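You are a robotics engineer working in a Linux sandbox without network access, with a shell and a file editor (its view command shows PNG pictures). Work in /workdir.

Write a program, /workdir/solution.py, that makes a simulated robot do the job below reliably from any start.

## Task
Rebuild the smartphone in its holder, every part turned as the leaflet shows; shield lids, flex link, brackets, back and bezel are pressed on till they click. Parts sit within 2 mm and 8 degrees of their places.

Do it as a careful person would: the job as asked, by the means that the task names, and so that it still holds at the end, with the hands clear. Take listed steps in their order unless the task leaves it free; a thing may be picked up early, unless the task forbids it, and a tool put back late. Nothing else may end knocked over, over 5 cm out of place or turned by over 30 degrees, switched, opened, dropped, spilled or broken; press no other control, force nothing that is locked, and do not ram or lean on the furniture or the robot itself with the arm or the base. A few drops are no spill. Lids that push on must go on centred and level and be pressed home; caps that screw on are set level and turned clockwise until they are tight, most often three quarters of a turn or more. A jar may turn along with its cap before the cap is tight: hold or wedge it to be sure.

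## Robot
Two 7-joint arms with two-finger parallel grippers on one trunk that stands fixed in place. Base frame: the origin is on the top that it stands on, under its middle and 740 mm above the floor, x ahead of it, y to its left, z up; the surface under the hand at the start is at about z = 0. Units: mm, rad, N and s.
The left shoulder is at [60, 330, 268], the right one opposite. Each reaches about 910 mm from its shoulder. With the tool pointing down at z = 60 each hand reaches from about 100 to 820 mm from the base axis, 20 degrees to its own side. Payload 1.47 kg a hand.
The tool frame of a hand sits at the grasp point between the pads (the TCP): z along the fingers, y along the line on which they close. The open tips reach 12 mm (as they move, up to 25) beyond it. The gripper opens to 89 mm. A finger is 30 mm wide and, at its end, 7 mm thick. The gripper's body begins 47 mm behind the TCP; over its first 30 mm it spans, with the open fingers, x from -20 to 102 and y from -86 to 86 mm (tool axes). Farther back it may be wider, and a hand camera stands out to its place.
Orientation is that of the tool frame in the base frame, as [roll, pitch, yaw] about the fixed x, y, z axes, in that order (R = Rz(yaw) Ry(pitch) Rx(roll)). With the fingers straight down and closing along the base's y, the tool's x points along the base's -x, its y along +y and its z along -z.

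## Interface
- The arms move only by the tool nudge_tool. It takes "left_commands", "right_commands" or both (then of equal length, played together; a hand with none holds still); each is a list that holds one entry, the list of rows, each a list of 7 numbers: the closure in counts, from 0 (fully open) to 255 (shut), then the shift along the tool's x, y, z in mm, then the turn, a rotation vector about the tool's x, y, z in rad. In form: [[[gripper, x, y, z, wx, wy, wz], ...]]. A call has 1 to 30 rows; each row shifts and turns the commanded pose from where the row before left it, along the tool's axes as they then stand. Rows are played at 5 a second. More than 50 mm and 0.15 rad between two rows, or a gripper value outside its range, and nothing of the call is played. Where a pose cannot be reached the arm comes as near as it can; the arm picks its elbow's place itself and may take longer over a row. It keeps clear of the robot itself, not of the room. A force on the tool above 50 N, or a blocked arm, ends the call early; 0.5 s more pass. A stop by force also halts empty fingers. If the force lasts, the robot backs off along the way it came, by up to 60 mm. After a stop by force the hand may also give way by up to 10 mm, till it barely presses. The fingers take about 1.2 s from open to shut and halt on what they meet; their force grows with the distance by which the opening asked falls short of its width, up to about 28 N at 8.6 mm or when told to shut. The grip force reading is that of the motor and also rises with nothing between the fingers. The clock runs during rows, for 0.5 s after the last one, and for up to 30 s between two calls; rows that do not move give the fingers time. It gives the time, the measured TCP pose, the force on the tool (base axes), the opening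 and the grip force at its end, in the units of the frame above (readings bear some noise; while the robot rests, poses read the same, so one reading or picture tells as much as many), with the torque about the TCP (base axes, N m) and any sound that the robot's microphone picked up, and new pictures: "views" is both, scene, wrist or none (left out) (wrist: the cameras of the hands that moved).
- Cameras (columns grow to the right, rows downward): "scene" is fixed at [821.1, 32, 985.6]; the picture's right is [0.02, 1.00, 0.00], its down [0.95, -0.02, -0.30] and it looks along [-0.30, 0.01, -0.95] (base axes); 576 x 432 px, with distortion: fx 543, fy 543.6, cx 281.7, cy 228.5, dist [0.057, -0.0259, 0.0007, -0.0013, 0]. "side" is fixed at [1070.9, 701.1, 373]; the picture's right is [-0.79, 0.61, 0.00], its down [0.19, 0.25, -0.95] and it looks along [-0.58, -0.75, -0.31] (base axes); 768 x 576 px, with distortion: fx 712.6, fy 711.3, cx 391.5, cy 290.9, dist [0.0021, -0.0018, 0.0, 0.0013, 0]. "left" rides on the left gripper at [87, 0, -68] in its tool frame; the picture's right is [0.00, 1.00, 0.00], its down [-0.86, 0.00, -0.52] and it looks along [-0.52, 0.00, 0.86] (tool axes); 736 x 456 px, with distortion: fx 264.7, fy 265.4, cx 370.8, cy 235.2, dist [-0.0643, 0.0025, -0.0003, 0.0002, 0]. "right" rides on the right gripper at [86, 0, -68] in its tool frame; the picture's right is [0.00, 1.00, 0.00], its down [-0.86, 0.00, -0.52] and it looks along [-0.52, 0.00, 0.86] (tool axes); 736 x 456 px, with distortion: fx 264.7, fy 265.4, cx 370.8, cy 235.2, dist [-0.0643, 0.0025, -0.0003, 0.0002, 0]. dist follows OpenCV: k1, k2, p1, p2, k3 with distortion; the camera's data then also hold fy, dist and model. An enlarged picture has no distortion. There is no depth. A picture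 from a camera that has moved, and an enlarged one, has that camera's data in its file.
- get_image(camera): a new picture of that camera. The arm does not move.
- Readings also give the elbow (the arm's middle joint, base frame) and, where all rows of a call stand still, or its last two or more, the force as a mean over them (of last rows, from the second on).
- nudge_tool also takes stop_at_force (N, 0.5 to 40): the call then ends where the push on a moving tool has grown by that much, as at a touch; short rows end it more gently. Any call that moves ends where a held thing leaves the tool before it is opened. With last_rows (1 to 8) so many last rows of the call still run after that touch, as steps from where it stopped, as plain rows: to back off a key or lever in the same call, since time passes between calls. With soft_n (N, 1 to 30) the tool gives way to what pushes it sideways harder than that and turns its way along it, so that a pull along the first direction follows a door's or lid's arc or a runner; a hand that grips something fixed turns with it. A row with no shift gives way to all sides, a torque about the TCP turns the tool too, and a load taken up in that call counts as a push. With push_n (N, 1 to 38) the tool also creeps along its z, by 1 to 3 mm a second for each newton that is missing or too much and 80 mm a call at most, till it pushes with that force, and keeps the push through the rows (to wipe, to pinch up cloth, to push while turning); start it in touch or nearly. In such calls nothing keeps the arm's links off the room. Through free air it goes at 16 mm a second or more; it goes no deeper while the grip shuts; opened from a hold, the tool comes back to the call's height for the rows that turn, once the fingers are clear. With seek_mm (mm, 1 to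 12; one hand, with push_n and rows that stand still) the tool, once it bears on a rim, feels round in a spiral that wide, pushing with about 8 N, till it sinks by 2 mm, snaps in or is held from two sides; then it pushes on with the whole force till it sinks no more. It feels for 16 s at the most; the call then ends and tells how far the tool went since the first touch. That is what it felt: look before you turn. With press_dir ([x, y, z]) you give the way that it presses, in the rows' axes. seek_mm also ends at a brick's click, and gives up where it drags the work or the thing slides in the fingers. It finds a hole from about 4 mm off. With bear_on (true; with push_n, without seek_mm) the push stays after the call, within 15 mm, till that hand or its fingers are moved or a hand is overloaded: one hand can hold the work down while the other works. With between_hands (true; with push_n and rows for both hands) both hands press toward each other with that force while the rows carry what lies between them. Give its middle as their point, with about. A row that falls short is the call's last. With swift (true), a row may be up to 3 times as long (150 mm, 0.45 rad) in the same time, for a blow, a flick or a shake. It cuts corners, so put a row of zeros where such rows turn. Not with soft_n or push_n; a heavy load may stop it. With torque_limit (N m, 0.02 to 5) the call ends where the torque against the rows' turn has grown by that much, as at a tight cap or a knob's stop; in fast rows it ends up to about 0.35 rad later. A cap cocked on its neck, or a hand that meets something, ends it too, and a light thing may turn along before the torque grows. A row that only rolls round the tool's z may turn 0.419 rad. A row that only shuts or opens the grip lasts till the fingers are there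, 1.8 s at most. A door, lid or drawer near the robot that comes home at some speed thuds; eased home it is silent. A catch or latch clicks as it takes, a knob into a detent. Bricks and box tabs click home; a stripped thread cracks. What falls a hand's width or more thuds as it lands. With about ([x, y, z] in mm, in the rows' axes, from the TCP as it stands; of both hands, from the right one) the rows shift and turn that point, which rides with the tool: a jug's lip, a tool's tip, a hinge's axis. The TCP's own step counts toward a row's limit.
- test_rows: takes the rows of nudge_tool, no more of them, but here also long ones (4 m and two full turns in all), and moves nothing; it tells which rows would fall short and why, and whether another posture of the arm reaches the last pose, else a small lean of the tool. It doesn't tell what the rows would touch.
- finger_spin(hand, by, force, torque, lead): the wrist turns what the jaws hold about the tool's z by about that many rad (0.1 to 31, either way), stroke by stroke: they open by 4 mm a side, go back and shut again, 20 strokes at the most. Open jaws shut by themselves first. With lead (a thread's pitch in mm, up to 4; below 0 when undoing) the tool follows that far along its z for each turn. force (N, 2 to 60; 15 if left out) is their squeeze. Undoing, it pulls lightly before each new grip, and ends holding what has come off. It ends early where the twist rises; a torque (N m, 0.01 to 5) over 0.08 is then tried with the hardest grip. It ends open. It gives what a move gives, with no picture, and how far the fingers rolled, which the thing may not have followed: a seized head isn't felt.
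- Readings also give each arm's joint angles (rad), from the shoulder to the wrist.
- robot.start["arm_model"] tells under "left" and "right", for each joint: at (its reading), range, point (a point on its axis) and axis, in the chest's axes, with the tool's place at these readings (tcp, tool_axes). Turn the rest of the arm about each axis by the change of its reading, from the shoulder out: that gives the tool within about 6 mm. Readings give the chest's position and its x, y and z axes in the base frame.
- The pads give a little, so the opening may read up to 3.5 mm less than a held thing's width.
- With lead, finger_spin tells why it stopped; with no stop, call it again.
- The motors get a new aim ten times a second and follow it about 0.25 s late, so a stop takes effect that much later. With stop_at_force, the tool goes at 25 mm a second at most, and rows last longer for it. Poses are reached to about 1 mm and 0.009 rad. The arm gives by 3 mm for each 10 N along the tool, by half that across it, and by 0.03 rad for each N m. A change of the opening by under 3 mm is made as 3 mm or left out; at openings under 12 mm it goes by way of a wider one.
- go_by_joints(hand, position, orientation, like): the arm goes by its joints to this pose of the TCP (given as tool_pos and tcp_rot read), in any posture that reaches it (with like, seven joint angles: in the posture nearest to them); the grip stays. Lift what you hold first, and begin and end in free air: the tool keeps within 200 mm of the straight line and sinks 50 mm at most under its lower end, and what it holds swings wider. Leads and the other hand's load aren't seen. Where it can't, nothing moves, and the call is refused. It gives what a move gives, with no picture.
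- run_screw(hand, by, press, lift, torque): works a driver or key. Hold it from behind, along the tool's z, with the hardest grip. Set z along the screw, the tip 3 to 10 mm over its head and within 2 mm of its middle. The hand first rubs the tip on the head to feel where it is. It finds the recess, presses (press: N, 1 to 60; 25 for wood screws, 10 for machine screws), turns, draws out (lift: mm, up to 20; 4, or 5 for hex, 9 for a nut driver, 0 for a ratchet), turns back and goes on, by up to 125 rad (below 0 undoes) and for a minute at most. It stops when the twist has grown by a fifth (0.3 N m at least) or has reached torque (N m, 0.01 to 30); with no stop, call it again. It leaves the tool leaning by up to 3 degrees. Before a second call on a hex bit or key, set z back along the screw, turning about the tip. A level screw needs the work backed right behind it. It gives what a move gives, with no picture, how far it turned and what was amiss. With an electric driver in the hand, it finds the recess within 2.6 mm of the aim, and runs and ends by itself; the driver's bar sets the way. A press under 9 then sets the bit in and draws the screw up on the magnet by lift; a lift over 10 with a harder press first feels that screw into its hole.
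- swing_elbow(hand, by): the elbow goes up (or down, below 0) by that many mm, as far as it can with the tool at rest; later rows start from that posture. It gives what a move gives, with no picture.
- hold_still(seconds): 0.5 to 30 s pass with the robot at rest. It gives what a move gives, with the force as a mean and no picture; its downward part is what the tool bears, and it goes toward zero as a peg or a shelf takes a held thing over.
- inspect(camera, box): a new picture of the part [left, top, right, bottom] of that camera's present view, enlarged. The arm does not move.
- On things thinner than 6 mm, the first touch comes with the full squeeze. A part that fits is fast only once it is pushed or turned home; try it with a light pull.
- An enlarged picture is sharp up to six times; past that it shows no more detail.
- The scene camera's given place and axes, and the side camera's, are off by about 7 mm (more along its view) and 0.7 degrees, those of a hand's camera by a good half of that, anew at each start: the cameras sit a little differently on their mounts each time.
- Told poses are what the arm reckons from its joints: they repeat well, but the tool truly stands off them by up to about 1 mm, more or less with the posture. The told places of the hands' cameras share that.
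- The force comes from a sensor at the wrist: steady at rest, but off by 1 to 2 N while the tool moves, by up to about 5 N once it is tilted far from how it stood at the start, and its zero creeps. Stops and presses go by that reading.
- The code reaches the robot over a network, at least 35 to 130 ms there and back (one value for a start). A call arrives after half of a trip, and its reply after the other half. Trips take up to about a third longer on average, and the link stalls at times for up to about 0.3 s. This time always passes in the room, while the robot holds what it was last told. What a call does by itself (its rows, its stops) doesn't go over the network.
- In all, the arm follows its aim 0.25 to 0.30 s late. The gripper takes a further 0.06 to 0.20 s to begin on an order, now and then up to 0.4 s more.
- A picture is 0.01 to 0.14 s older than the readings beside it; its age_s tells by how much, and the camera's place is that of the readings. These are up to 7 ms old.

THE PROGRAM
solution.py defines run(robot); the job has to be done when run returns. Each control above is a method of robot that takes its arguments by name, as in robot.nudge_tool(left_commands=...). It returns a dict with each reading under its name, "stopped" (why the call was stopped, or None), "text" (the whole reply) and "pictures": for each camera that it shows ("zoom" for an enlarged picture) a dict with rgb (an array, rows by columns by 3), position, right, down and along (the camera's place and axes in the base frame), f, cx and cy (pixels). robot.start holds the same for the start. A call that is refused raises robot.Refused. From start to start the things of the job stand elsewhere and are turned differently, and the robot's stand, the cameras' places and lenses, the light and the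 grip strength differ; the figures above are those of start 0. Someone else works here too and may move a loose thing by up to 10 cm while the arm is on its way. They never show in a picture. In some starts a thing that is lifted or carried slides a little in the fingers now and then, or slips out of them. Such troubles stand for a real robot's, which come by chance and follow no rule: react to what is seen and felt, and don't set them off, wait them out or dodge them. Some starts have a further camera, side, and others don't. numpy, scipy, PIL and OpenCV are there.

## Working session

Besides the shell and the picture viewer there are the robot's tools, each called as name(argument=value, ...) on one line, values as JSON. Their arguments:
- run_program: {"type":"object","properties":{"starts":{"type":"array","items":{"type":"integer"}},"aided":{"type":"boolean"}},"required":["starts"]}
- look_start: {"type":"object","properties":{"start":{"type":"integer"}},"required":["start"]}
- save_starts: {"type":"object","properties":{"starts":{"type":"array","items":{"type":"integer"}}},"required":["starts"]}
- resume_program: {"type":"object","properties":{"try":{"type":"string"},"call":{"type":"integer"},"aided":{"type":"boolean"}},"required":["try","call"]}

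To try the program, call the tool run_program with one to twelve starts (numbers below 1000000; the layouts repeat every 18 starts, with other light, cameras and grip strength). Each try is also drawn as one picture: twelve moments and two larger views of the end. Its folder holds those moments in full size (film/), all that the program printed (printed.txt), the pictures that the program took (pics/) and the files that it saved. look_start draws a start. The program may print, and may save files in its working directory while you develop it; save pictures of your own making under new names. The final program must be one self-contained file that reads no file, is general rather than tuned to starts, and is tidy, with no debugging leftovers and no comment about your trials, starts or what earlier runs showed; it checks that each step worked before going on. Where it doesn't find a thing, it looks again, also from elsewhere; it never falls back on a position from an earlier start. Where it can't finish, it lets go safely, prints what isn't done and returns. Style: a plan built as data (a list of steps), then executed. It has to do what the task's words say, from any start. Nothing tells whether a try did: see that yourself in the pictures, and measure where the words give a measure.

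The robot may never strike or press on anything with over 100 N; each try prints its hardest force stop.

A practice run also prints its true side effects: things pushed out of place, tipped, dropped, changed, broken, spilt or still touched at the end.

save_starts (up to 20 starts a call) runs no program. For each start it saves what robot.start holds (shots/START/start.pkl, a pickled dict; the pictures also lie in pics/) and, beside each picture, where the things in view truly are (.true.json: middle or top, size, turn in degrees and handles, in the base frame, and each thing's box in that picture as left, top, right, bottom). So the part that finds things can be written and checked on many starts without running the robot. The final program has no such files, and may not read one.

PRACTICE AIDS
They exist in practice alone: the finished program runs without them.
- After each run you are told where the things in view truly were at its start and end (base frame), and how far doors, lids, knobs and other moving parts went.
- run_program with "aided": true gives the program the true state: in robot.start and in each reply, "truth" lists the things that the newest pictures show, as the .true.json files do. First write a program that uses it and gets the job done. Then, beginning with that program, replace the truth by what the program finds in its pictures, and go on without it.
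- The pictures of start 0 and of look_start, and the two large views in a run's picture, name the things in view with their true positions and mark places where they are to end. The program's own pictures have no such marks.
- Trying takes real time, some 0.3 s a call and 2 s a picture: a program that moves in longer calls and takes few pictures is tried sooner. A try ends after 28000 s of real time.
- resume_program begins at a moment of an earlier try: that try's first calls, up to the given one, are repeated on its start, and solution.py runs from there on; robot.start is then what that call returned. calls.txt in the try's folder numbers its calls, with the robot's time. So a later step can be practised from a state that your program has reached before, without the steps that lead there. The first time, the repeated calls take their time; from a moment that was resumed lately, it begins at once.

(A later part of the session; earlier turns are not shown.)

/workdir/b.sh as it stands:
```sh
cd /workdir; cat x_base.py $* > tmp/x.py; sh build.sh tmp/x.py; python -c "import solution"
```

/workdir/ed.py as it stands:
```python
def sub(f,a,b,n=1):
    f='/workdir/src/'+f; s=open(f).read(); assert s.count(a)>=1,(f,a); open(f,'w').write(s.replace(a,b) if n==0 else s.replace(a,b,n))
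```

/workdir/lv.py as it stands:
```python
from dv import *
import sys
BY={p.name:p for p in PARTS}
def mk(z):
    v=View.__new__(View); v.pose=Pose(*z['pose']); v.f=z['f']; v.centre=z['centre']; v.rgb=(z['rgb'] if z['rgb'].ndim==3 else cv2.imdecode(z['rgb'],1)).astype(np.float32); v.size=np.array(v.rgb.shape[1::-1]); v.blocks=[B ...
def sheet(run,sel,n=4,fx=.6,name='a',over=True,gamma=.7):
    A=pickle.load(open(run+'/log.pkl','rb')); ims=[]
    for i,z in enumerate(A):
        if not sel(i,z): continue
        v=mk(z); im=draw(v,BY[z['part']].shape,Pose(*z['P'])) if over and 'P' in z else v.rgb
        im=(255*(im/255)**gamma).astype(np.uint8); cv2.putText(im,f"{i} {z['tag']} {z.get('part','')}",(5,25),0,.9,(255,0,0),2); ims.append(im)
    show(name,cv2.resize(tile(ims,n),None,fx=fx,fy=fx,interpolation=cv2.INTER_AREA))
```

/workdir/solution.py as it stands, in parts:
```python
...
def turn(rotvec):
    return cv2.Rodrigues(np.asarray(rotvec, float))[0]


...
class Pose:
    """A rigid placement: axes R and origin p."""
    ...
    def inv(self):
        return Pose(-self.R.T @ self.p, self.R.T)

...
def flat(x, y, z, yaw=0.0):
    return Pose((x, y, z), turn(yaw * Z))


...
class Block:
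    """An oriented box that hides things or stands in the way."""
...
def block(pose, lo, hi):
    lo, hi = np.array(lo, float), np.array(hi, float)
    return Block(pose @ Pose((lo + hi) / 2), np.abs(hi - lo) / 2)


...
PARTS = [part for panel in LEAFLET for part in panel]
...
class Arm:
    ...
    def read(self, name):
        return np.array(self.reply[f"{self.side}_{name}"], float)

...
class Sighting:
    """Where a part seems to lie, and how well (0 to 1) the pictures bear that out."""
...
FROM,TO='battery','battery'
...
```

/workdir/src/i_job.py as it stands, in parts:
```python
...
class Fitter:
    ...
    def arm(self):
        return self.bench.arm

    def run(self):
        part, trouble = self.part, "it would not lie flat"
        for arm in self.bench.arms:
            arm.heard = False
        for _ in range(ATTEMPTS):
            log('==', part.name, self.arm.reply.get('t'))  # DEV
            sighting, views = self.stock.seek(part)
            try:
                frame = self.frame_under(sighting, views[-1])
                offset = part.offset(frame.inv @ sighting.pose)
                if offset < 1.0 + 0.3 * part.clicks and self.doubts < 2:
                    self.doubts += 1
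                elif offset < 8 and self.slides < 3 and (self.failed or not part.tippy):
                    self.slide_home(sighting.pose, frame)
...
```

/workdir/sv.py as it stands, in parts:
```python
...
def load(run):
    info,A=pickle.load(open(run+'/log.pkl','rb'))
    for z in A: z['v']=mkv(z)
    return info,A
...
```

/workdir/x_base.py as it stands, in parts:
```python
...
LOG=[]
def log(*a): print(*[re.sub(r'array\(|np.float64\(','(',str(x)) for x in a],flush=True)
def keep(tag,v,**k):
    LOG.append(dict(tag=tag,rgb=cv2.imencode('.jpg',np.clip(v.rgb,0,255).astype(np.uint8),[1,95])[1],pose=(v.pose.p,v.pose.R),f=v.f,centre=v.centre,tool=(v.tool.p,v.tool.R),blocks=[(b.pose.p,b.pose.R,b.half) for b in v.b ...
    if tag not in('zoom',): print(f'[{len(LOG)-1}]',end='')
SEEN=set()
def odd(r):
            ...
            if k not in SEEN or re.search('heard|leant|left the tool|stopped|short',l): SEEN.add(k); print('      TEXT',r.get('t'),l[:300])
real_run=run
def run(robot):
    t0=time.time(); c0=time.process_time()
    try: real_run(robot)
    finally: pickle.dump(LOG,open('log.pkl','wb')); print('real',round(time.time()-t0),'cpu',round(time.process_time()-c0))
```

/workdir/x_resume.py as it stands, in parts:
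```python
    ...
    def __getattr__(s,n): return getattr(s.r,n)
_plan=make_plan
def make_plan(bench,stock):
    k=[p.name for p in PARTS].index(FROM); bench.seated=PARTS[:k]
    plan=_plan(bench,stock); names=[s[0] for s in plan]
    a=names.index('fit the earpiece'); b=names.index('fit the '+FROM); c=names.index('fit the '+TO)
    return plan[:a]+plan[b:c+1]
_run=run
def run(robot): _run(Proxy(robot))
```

```bash
cd /workdir && python - <<'E'
from ed import sub
sub('i_job.py',"log('==', part.name, self.arm.reply.get('t'))  # DEV","log('==', part.name, snap(self))  # DEV")
s=open('x_base.py').read()
s=s.replace("real_run=run","""SNAPS=[]
def pp(p): return (p.p.tolist(),p.R.tolist())
def snap(f):
    b,s=f.bench,f.stock; t=max(a.reply.get('t',0) for a in b.arms)
    SNAPS.append(dict(t=t,part=f.part.name,arm=b.arm.side,arms=[(pp(a.camera),float(a.zoom),float(a.tip_error),pp(b.frames[a])) for a in b.arms],leaf=(pp(b.arm.leaflet.pose),b.arm.leaflet.half.tolist()),
      seated=[p.name for p in b.seated],leads=[(l.part.name,pp(l.pose),float(l.score)) for l in s.leads],stands={p.name:pp(q) for p,q in s.stands.items()},bare=[(p.tolist(),float(r)) for p,r in s.bare]))
    return t
real_run=run""").replace("pickle.dump(LOG,open('log.pkl','wb'));","pickle.dump(LOG,open('log.pkl','wb')); pickle.dump(SNAPS,open('snaps.pkl','wb'));")
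open('x_base.py','w').write(s)
s=open('x_resume.py').read()
a=s.index('_plan=make_plan'); b=s.index('_run=run')
s=s[:a]+'''_plan=make_plan
def make_plan(bench,stock):
    by={p.name:p for p in PARTS}
    for a,(cam,zoom,tip,fr) in zip(bench.arms,S['arms']):
        a.camera,a.zoom,a.tip_error=Pose(*cam),zoom,tip; bench.frames[a]=Pose(*fr); a.leaflet=Block(Pose(*S['leaf'][0]),np.array(S['leaf'][1]))
        if a.side==S['arm']: bench.arm=a
    bench.seated=[by[n] for n in S['seated']]
    stock.leads=[Sighting(by[n],Pose(*p),sc) for n,p,sc in S['leads']]; stock.stands={by[n]:Pose(*p) for n,p in S['stands'].items()}; stock.bare=[(np.array(p),r) for p,r in S['bare']]
    plan=_plan(bench,stock); names=[s[0] for s in plan]
    return [s for s in plan[names.index('fit the '+S['part']):names.index('fit the '+TO)+1] if s[0][8:] not in S['seated']]
'''+s[b:]
open('x_resume.py','w').write(s)
E
cat > mkres.py <<'E'
# mkres.py RUN TIME TO [extra files]: builds solution.py to resume at the attempt that began at TIME; prints the call number
import sys,pickle,os
run,t,to=sys.argv[1],float(sys.argv[2]),sys.argv[3]
S=min(pickle.load(open(f'runs/{run}/snaps.pkl','rb')),key=lambda s:abs(s['t']-t))
n=max(int(l.split()[0]) for l in open(f'runs/{run}/calls.txt') if l[0].isdigit() and float(l.split()[1])<=S['t']+.06 and 'inspect' not in l)
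open('tmp/x_state.py','w').write(f'\nS={S!r}\nTO={to!r}\n')
os.system('sh b.sh tmp/x_state.py x_resume.py '+' '.join(sys.argv[4:])); print(S['part'],S['t'],'call',n)
E
cat > t1.py <<'E'
from lv import *
import re
A=pickle.load(open('runs/029_start19/log.pkl','rb')); txt=open('runs/029_start19/printed.txt').read()
pp=lambda p:(p.p.tolist(),p.R.tolist())
cal=re.findall(r'cal \[(.*?)\] \[(.*?)\] \[.*?\] (\S+)',txt); tips=re.findall(r'tip error (\S+)',txt)
ov=[z for z in A if z['tag']=='over']; cams=[Pose(*z['tool']).inv@Pose(*z['pose']) for z in (ov[0],ov[3])]
fr=[Pose(np.array(c[0].split(),float),turn(np.radians(np.array(c[1].split(),float)))) for c in cal]
lf=block(Pose(*A[0]['P']),(-210,-155,-8),(210,148.5,0))
S=dict(t=1074.0,part='battery',arm='right',arms=[(pp(c),float(k[2]),float(t),pp(f)) for c,k,t,f in zip(cams,cal,tips,fr)],leaf=(pp(lf.pose),lf.half.tolist()),seated=[p.name for p in PARTS[:11]],leads=[('battery',pp(flat(499.6,-6.6,30.5,1.57)),.9)],stands={},bare=[])
pickle.dump([S],open('runs/029_start19/snaps.pkl','wb')); print(tips,cal)
E
python t1.py && python mkres.py 029_start19 1074 battery
```

```text
['0.05551516777572729', '-0.1689726205978026'] [('484.97  -0.26  30.24', '-0.1  0.  89.9', '0.9996552696058939'), ('485.12   0.    30.56', ' 0. -0. 90.', '1.0018934219336169')]
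battery 1074.0 call 806
```

resume_program(try="029_start19", call=806)

```text
start 19: the program ran to its end; ended at 1103 s after 21 calls; force stops 0; side effects: none; picture: runs/031_start19/film.png
truly, at the start (base frame, mm): clamped phone frame middle [485.0, 0.0, 18.0], turned 90.0 degrees; main camera middle [628.0, -169.0, 7.0], turned -64.0 degrees; wide camera middle [644.0, 85.0, 7.0], turned 28.0 degrees; front camera middle [615.0, -264.0, 7.0], turned -157.0 degrees; earpiece middle [443.0, -205.0, 9.0], turned -171.0 degrees; ringer module middle [633.0, 8.0, 7.0], turned 166.0 degrees; headphone jack middle [659.0, -50.0, 7.0], turned 116.0 degrees; vibration unit middle [582.0, 211.0, 7.0], turned -32.0 degrees; antenna module middle [679.0, -222.0, 4.0], turned -34.0 degrees; fingerprint sensor middle [622.0, -346.0, 7.0], turned 163.0 degrees; green main board middle [530.0, -170.0, 15.0], turned 90.0 degrees; blue charging board middle [546.0, 140.0, 16.0], turned 90.0 degrees; smartphone battery middle [565.0, -270.0, 16.0], turned 90.0 degrees; large shield lid middle [610.0, -130.0, 15.0], turned 90.0 degrees; small shield lid middle [610.0, -190.0, 15.0], turned 90.0 degrees; main flex link middle [480.0, 210.0, 14.0], turned 90.0 degrees
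truly, at the end (base frame, mm): clamped phone frame middle [485.0, 0.0, 18.0], turned 90.0 degrees; main camera middle [426.0, -20.0, 31.0], turned -180.0 degrees; wide camera middle [426.0, -5.0, 31.0], turned 90.0 degrees; front camera middle [426.0, 8.0, 31.0], turned -89.0 degrees; earpiece middle [426.0, 20.0, 31.0], turned -91.0 degrees; ringer module middle [542.0, -20.0, 31.0], turned -90.0 degrees; headphone jack middle [542.0, 19.0, 31.0], turned 89.0 degrees; vibration unit middle [520.0, 23.0, 31.0], turned 90.0 degrees; antenna module middle [499.0, 23.0, 31.0], turned 90.0 degrees; fingerprint sensor middle [479.0, 23.0, 31.0], turned -89.0 degrees; green main board middle [451.0, 0.0, 30.0], turned 90.0 degrees; blue charging board middle [542.0, 0.0, 31.0], turned 90.0 degrees; smartphone battery middle [500.0, -8.0, 32.0], turned 91.0 degrees; large shield lid middle [610.0, -130.0, 15.0], turned 90.0 degrees; small shield lid middle [610.0, -190.0, 15.0], turned 90.0 degrees; main flex link middle [480.0, 210.0, 14.0], turned 90.0 degrees
== battery 1074.0
      TEXT 1075.8 hardest press of base, trunk or arm so far: 57 N
      TEXT 1075.8 stops so far: 2
[0][1]  close battery [499.6  -6.6  33. ] [('battery', ([500.29,  -8.4 ,  32.32]), 0, (0.78))]
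   frame [-0.13 -0.34  0.06] 0.06 0.89
  slide [-2.09 -0.3   1.41] [-0.1  0.2  1. ] [-2.  -1.1  4.6]
  slid [-0.4 -0.1  3.7] None
   frame [0.2  0.21 0.08] 0.02 0.82
[2]  seat battery [-0.12  0.75  0.15] [-0.   1.7  0. ] 0.76 0.59
The phone is rebuilt.
real 36 cpu 1
```

```bash
cd /workdir; ls; ls runs | tail -20; wc -l src/*.py
```

```text
b.sh
build.sh
core.py
dev.py
dv.py
ed.py
fit_cal.py
fit_frame.py
lib0.py
lv.py
m_cal.py
m_leaf.py
m_parts.py
m_parts2.py
m_parts3.py
mkres.py
old
pics
runs
shots
solution.py
src
start0
sv.py
t1.py
t2.py
tmp
x_all.py
x_base.py
x_cal.py
x_cap.py
x_cfg.py
x_drop.py
x_grip.py
x_ins.py
x_lean.py
x_lib.py
x_none.py
x_probe.py
x_rel.py
x_resume.py
x_sur.py
023_start16
024_start2
025_start12
026_start1
026_start11
026_start12
026_start13
026_start3
026_start5
026_start7
026_start8
026_start9
027_start0
028_start18
029_start19
029_start20
029_start23
029_start27
030_start19
031_start19
  167 src/a_geom.py
  254 src/b_model.py
  153 src/c_parts.py
   63 src/d_0kin.py
  249 src/d_arm.py
  209 src/e_sight.py
   98 src/f_grasp.py
  189 src/g_bench.py
  167 src/h_stock.py
  364 src/i_job.py
   66 src/j_plan.py
 1979 total
```

```bash
cd /workdir; cat src/i_job.py
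```

```text
# ---------------------------------------------------------------- fitting a part

ATTEMPTS = 12
HARDEST_PRESS, GIVE, SIDE_GIVE = 40.0, 0.3, 0.15     # N, and mm for each N


class Fitter:
    """Brings one part from wherever it lies into its seat."""

    def __init__(self, bench, stock, part):
        self.bench, self.stock, self.part = bench, stock, part
        self.held, self.failed = None, []
        self.moves = self.doubts = self.slides = 0

    @property
    def arm(self):
        return self.bench.arm

    def run(self):
        part, trouble = self.part, "it would not lie flat"
        for arm in self.bench.arms:
            arm.heard = False
        for _ in range(ATTEMPTS):
            log('==', part.name, snap(self))  # DEV
            sighting, views = self.stock.seek(part)
            try:
                frame = self.frame_under(sighting, views[-1])
                offset = part.offset(frame.inv @ sighting.pose)
                if offset < 1.0 + 0.3 * part.clicks and self.doubts < 2:
                    self.doubts += 1
                elif offset < 8 and self.slides < 3 and (self.failed or not part.tippy):
                    self.slide_home(sighting.pose, frame)
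                else:
                    grasp = self.choose(sighting, views[0])
                    self.take(sighting, grasp)
                    if not grasp.seat:
                        self.set_aside(grasp.pitch)
                        continue
                    self.put_in(grasp)
                self.settle()
                self.stock.leads = [lead for lead in self.stock.leads if lead.part is not part]
                self.bench.seated.append(part)
                return
            except Setback as setback:
                trouble = setback
                log('SETBACK', setback)  # DEV
                self.let_go()
        raise Setback(trouble)

    def frame_under(self, sighting, view):
        """The frame's pose, seen afresh if the part lies on it."""
        bench = self.bench
        on_frame = bench.on_holder(sighting.middle, -20)
        return on_frame and bench.sight_frame(view, self.part.shape.blocks(sighting.pose)) or bench.frame

    def let_go(self):
        """After a setback: set down what the hand still holds, and get clear."""
        arm = self.arm
        if arm.holding:
            self.set_aside(0)
        else:
            arm.grip(min(FULL_WIDTH, arm.width + 4))
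            arm.go(raised(arm.aim))

    def choose(self, sighting, view):
        """Pick the arm and the grasp: straight to the seat if the part lies well, else to a bare place first."""
        bench, part, pose = self.bench, self.part, sighting.pose
        around = bench.built(bench.frame) + self.stock.blocks(part)
        plan = Plan(view, sighting.middle, part.shape.radius + 30, 0.5)
        clutter = plan.clutter(part.shape.bounds(pose)) * (not bench.on_holder(sighting.middle))
        suspects = [(points, plan.sample(clutter, points) + 0.02) for points in self.failed]

        def rated(grasps):
            for grasp in grasps:
                tool = pose @ grasp.tool
                soles = tool(finger_soles(grasp.width, grasp.gap))
                cost = grasp.cost + 2 * max(0, -headroom(soles, around, 1.2) - grasp.spare)
                cost += min(1.5, 60 * plan.sample(clutter, soles[soles[:, 2] < soles[:, 2].min() + 1]).mean())
                cost += max(0, 4 - self.arm.leaflet.distance(soles).min())
                cost += sum(min(4, 8 * np.average(swept(tool, grasp, points), weights=odds)) for points, odds in suspects)
                yield cost, grasp

        def best(grasps):
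            winner = np.inf, None, None
            for cost, grasp in sorted(rated(grasps), key=lambda item: item[0]):
                for arm in bench.arms if cost < winner[0] else ():
                    total = cost + 0.2 * (arm is not bench.arm) + arm.strain(pose @ grasp.tool)
                    if grasp.seat and total < winner[0]:
                        total += arm.strain(bench.frames[arm] @ grasp.seat @ grasp.tool)
                    winner = min(winner, (total, arm, grasp), key=lambda option: option[0])
            return winner

        cost, arm, grasp = best(rough_grasps(part, pose))
        if pose.tilt < 0.07:
            grasps = [*seat_grasps(part, bench.built(), bench.tippy)]
            detour = min(g.cost for g in grasps) + 1.0 + 2 * self.moves + 3 * part.large
            cost, arm, grasp = min((cost + detour, arm, grasp), best(grasps), key=lambda option: option[0])
        if not grasp:
            raise Setback("it lies out of reach")
        log(' choose', arm.side, 'cost', round(cost, 2), round(grasp.cost, 2), 'w', grasp.width, 'tool', fmt(grasp.tool), 'seat', bool(grasp.seat), 'lift', round(grasp.lift, 2), round(grasp.floor, 2), 'pitch', grasp.pitch)  # DEV
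        keep('clutter', view, part=part.name, P=pose, G=pose @ grasp.tool, w=grasp.width, chart=np.packbits(clutter > 0), n=clutter.shape)  # DEV
        bench.use(arm)
        return grasp

    def refit(self, pose, within, margin=12):
        """Look at the part, which should be at the pose's height and within that far of it."""
        shape, view = self.part.shape, self.arm.look_at(self.part.shape, pose, margin)
        blocks = self.bench.built(self.bench.frame) if self.bench.on_holder(pose.p) else []
        starts = pose, search_near(view, shape, pose, within, max(0.4, shape.radius / 60))[1]
        seen, score = max((fit([view], shape, start, (1, 1, 0.02, 0.003, 0.003, 0.05), blocks=blocks) for start in starts),
                          key=lambda item: item[1])
        keep('refit', view, part=self.part.name, P=seen)  # DEV
        log('  refit', seen.p - pose.p, round(score, 2))  # DEV
        if score * colour_score([view], shape, seen, blocks) ** 0.7 < 0.35:
            raise Setback("it is no longer there")
        return seen

    def note_failure(self, grasp, why):
        self.failed.append(self.arm.pose(finger_soles(grasp.width, grasp.gap)))
        raise Setback(why)

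    def reach_round(self, pose, grasp):
        """Bring the open fingers down beside the part, gauging their height by touch; gives the part's pose."""
        arm, bench, shape = self.arm, self.bench, self.part.shape
        arm.set_opening(grasp.width + grasp.gap)
        tool = pose @ grasp.tool
        arm.travel(tool.moved(max(20, shape.bounds(pose).corners()[:, 2].max() - lowest(tool) + 15) * Z), tool)
        pose = self.refit(pose, 5)
        tool = pose @ grasp.tool
        bottom, top = np.sort(shape.bounds(pose).corners()[:, 2])[[0, -1]]
        arm.go(tool.moved((top + 8 - lowest(tool)) * Z))
        if bench.on_holder(pose.p):
            arm.feel(arm.tip_height - tool.p[2] + tip_length(arm.width), stride=1)
        else:
            stand = STAND_HEIGHT * (abs(bottom - STAND_HEIGHT - bench.mat) < 2)
            touched = arm.feel(arm.tip_height - bottom + stand + 2)
            error = min((arm.tip_height + height - bottom for height in (0, stand)), key=abs)
            if touched and grasp.seat and abs(error) < 1.3:
                pose = pose.moved(error * Z)
            log('  touch', touched, round(error, 2), arm.read('force'))  # DEV
        wanted = (pose @ grasp.tool).p[2] - tip_length(arm.width)
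        if arm.tip_height > wanted + grasp.spare:
            log('  above wanted', round(arm.tip_height - wanted, 2))  # DEV
            self.note_failure(grasp, "the fingers met something")
        for step in range(3):
            if abs(wanted - arm.tip_height) < 0.5 or (not step and arm.tip_height > wanted):
                break
            arm.rise(np.round(wanted - arm.tip_height))
        log('  depth error', round(wanted - arm.tip_height, 2))  # DEV
        return pose

    def take(self, sighting, grasp):
        """Pick the part up, and note its pose in the tool's axes."""
        arm, bench, part = self.arm, self.bench, self.part
        pose = self.reach_round(sighting.pose, grasp)
        if grasp.seat:
            pose = self.refit(pose, 1.5)
        if abs(pose.p[2] - STAND_HEIGHT - bench.mat) < 2 and pose.tilt < 0.07 and not bench.on_holder(pose.p):
            self.stock.stands.setdefault(part, pose)
        self.held = arm.pose.inv @ pose
        arm.grip(grasp.width - SQUEEZE)
        log('  shut', arm.width, arm.read('grip_force'), arm.read('force'))  # DEV
        if not (arm.holding and arm.rise(10) and arm.holding):
            self.note_failure(grasp, "the fingers lost it")
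        self.stock.clear(sighting)
        self.stock.expect(part, pose)
        self.failed, self.doubts, self.slides = [], 0, 0
        if grasp.seat:
            if abs(arm.width - grasp.width) > 0.7:
                raise Setback("it sits askew in the fingers")
            grip = Pose((part.body.x, part.body.y, 0))
            squared = turn(-wrap(self.held.yaw, np.pi / 2) * Z) @ self.held.R
            self.held = Pose((self.held @ grip).p * (1, 0, 1), squared) @ grip.inv
            self.held = self.sight_held(arm.look_at(part.shape, arm.pose @ self.held), 1.0)

    def sight_held(self, view, leeway):
        """The held part's pose as the view has it; it must not have slid by more than leeway."""
        part, held = self.part, self.held
        seen, score = fit([view], part.shape, view.tool @ held, (1, 1, 0.05, 0.02, 0.02, 0.02), (14, 7, 3, 2, 1.5))
        keep('held', view, part=part.name, P=seen)  # DEV
        log('  held', (view.tool.inv @ seen).p - held.p, np.degrees(rotvec_of((view.tool.inv @ seen).R @ held.R.T)), round(score, 2), self.arm.width)  # DEV
        if score < 0.3 or np.linalg.norm((view.tool.inv @ seen).p - held.p) > leeway:
            raise Setback("it slid in the fingers")
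        return view.tool.inv @ seen

    def carry(self, goal, low):
        """Travel with the part; if it falls on the way, it is expected under the hand."""
        arm = self.arm
        try:
            arm.travel(goal, low)
        finally:
            if not arm.holding:
                pose = arm.pose @ self.held
                ground = self.bench.frame.p[2] if self.bench.on_holder(pose.p, -20) else self.bench.mat
                self.stock.expect(self.part, flat(*pose.p[:2], ground, pose.yaw))
        if not arm.holding:
            raise Setback("it slipped out of the fingers")

    def resting_places(self, pitch):
        """Where the held part may be set down, the best first: the cost, the place and the hand's yaw."""
        arm, stand = self.arm, self.stock.stands.get(self.part)
        if stand and not pitch:
            for yaw in stand.yaw - (upright(0, 0, 0, 0) @ self.held).yaw + np.pi * np.arange(2):
                yield -1, stand.p, yaw
        for cost, place in self.stock.bare_places(self.part, arm.pose.p):
            for wrist in (0, 0.5, -0.5, 1, -1, 1.5, -1.5):
                yield cost, np.array([*place[:2], self.bench.mat]), arm.outward(place) + wrist

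    def set_aside(self, pitch):
        """Set the held part down on its stand or on a bare place of the mat, with the hand tipped by pitch."""
        arm, bench, shape, held = self.arm, self.bench, self.part.shape, self.held
        things = bench.built(bench.frame) + self.stock.blocks(self.part)
        things += [Block(Pose(place), np.full(3, 8)) for place, _ in self.stock.spots]
        best = np.inf, None, None
        for cost, place, yaw in self.resting_places(pitch):
            if cost < best[0]:
                tool = upright(0, 0, 0, yaw, -pitch)
                bottom = min(lowest(tool), shape.bounds(tool @ held).corners()[:, 2].min())
                tool = tool.moved((*(place - (tool @ held)(shape.middle))[:2], place[2] - bottom))
                cost += max(0, 6 - min(np.min(thing.distance(tool(HAND[:, :3])) - HAND[:, 3]) for thing in things))
                if cost < best[0]:
                    best = min(best, (cost + arm.strain(tool), tool, place), key=lambda item: item[0])
        cost, tool, place = best
        if not tool:
            raise Setback("there is no bare place for it")
        log(' aside', round(cost, 2), fmt(tool))  # DEV
        self.moves += 1
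        self.carry(tool.moved(8 * Z), tool)
        touched = arm.feel(16)
        log('  down', touched, arm.pose.p - tool.p, arm.read('force'), arm.read('joint angles'))  # DEV
        pose = arm.pose @ held
        arm.grip(min(FULL_WIDTH, arm.width + 6))
        self.stock.expect(self.part, flat(*pose(shape.middle)[:2], place[2], pose.yaw))
        arm.go(raised(arm.aim))

    def steer(self, goal, tolerance):
        arm = self.arm
        for _ in range(5):
            error, shift, rotvec = best_step(arm.pose, self.held, goal, self.part)
            if self.part.misfit(arm.pose @ self.held, goal) < max(tolerance, error + 0.03) and not shift[2]:
                return
            arm.play([arm.aim.moved(shift, rotvec)], still=2)

    def over_seat(self, grasp, hover):
        """Carry the part over its seat; gives the seat's exact pose."""
        arm, bench, part = self.arm, self.bench, self.part
        for _ in range(2):
            tool = bench.frame @ grasp.seat @ self.held.inv
            self.carry(tool.moved((hover + 5) * Z), tool)
            view = arm.look_at(part.shape, arm.pose @ self.held, 30)
            seen = arm.pose @ self.sight_held(view, 0.6)
            frame = bench.sight_frame(view, part.shape.blocks(seen))
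            if frame:
                keep('seat', view, part=part.name, P=seen, F=frame)  # DEV
                return frame @ grasp.seat
            bench.use(bench.other)
            try:
                bench.find_holder()
            finally:
                bench.use(arm)
        raise Setback("the holder keeps moving")

    def put_in(self, grasp):
        """Lower the part into its seat as far as the fingers allow, and let it go."""
        arm, part = self.arm, self.part
        clear = max(part.rim, grasp.lift)
        hover = grasp.floor if grasp.floor > clear else clear + 1.5
        seat = self.over_seat(grasp, hover)
        self.stock.expect(part, seat)
        for attempt in range(8):
            tolerance = 0.15 + 0.03 * attempt
            self.steer(seat.moved(hover * Z), tolerance)
            free, pose = arm.read("force")[2], arm.pose @ self.held
            log('  steered', fmt(seat.inv @ pose))  # DEV
            for _ in range(int(np.clip(hover - grasp.floor + 0.5, 0, 7))):
                arm.rise(-1)
                pose = arm.pose @ self.held
                if arm.read("force")[2] - free > 1.5 or not arm.holding:
                    break
            log('     down', (seat.inv @ pose).p, round(part.misfit(pose, seat), 2), round(arm.read("force")[2] - free, 1))  # DEV
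            if (seat.inv @ pose).p[2] < part.rim - 0.9 or part.misfit(pose, seat) < tolerance + 0.15 or not arm.holding:
                break
            arm.rise(2)
        arm.grip(grasp.width + RELEASE_GAP)
        arm.rise(25)

    def check(self):
        """See that the part is at its seat; gives the frame's exact pose and the part's offset."""
        bench, part = self.bench, self.part
        seat = bench.frame @ Pose(part.seat)
        view = self.arm.look_at(part.shape, seat, 30)
        frame = bench.sight_frame(view, part.shape.blocks(seat))
        if not frame:
            view, frame = bench.look_down()
        keep('after', view, part=part.name, P=frame @ Pose(part.seat), F=frame)  # DEV
        offset = bench.sight_seat(view, frame, part)
        if offset > 2.6:
            raise Setback("it is not at its seat")
        return frame, offset

    def touch(self, top, frame):
        """Set the shut fingers lightly on the spot top (frame axes); gives the force that is read in free air."""
        arm = self.arm
        options = sorted(presses_on(top, self.bench.built()), key=lambda option: -option[1])[:8]
        tool = frame @ max(options, key=lambda option: option[1] - 0.3 * arm.strain(frame @ option[0]))[0]
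        arm.set_opening(0)
        arm.travel(tool.moved(7 * Z), tool)
        free = arm.read("force")
        arm.feel(10, stride=1)
        return free

    def slide_home(self, pose, frame):
        """Drag a part that lies on the rim of its seat under the fingers, till it drops in."""
        arm, part = self.arm, self.part
        seat = min((frame @ seat for seat in part.seats()), key=partial(part.misfit, pose))
        self.slides += 1
        self.stock.expect(part, seat)
        free = self.touch(frame.inv(pose((0, 0, part.top))), frame)
        arm.rise(-1)
        log('  slide', fmt(seat.inv @ pose), arm.read('force') - free)  # DEV
        goal = flat(*seat.p[:2], 0, seat.yaw) @ flat(*pose.p[:2], 0, pose.yaw).inv @ arm.aim
        ahead = unit(goal.p - arm.aim.p)
        arm.go(*(goal.moved(1.5 * turn(k * np.pi / 2 * Z) @ ahead) for k in range(5)), goal, stride=1, still=2)
        log('  slid', arm.read('force') - free, arm.reply['stopped'])  # DEV
        arm.rise(25)
        arm.grip(12)

    def press(self, spot, frame):
        """Press with the shut fingers, ever harder if the part is to click; gives its height over its seat.

        The arm bends sideways under the load, so each step also gives way to the sideways force.
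        """
        arm, part = self.arm, self.part
        top = np.add(part.seat, (*spot, part.top))
        free = self.touch(top, frame)
        start, height = arm.aim, frame.inv((*arm.pose.p[:2], arm.tip_height))[2] - top[2]
        log('     touch', round(height, 2), arm.read('force') - free, arm.heard)  # DEV
        for _ in range(14 if part.clicks else 1):
            force = arm.read("force") - free
            step = min(2.0, GIVE * ((HARDEST_PRESS if part.clicks else 7) - force[2]))
            if arm.heard or height > 2.8 or step < 0.5:
                break
            arm.play([arm.aim.moved((*(1.5 * SIDE_GIVE * force[:2]), -step))], still=2)
        log('     press', round(frame.inv((*arm.pose.p[:2], arm.tip_height))[2] - top[2], 2), arm.read('force') - free, arm.heard, arm.reply['stopped'] or '')  # DEV
        arm.go(start, start.moved(25 * Z), still=0)
        arm.grip(12)
        return height

    def settle(self):
        """Make sure that the part is home: by its click if it has one, else by sight."""
        frame, offset = self.check()
        if self.part.clicks:
            heights = [self.press(spot, frame) for spot in self.part.spots if not self.arm.heard]
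            self.check()
            home = self.arm.heard or (self.doubts and max(heights) < 0.3)
        else:
            if offset > 1.0:
                self.press((0, 0), frame)
                frame, offset = self.check()
            home = offset < 1.0 + 0.4 * self.doubts
        if not home:
            raise Setback("it did not go home")
```

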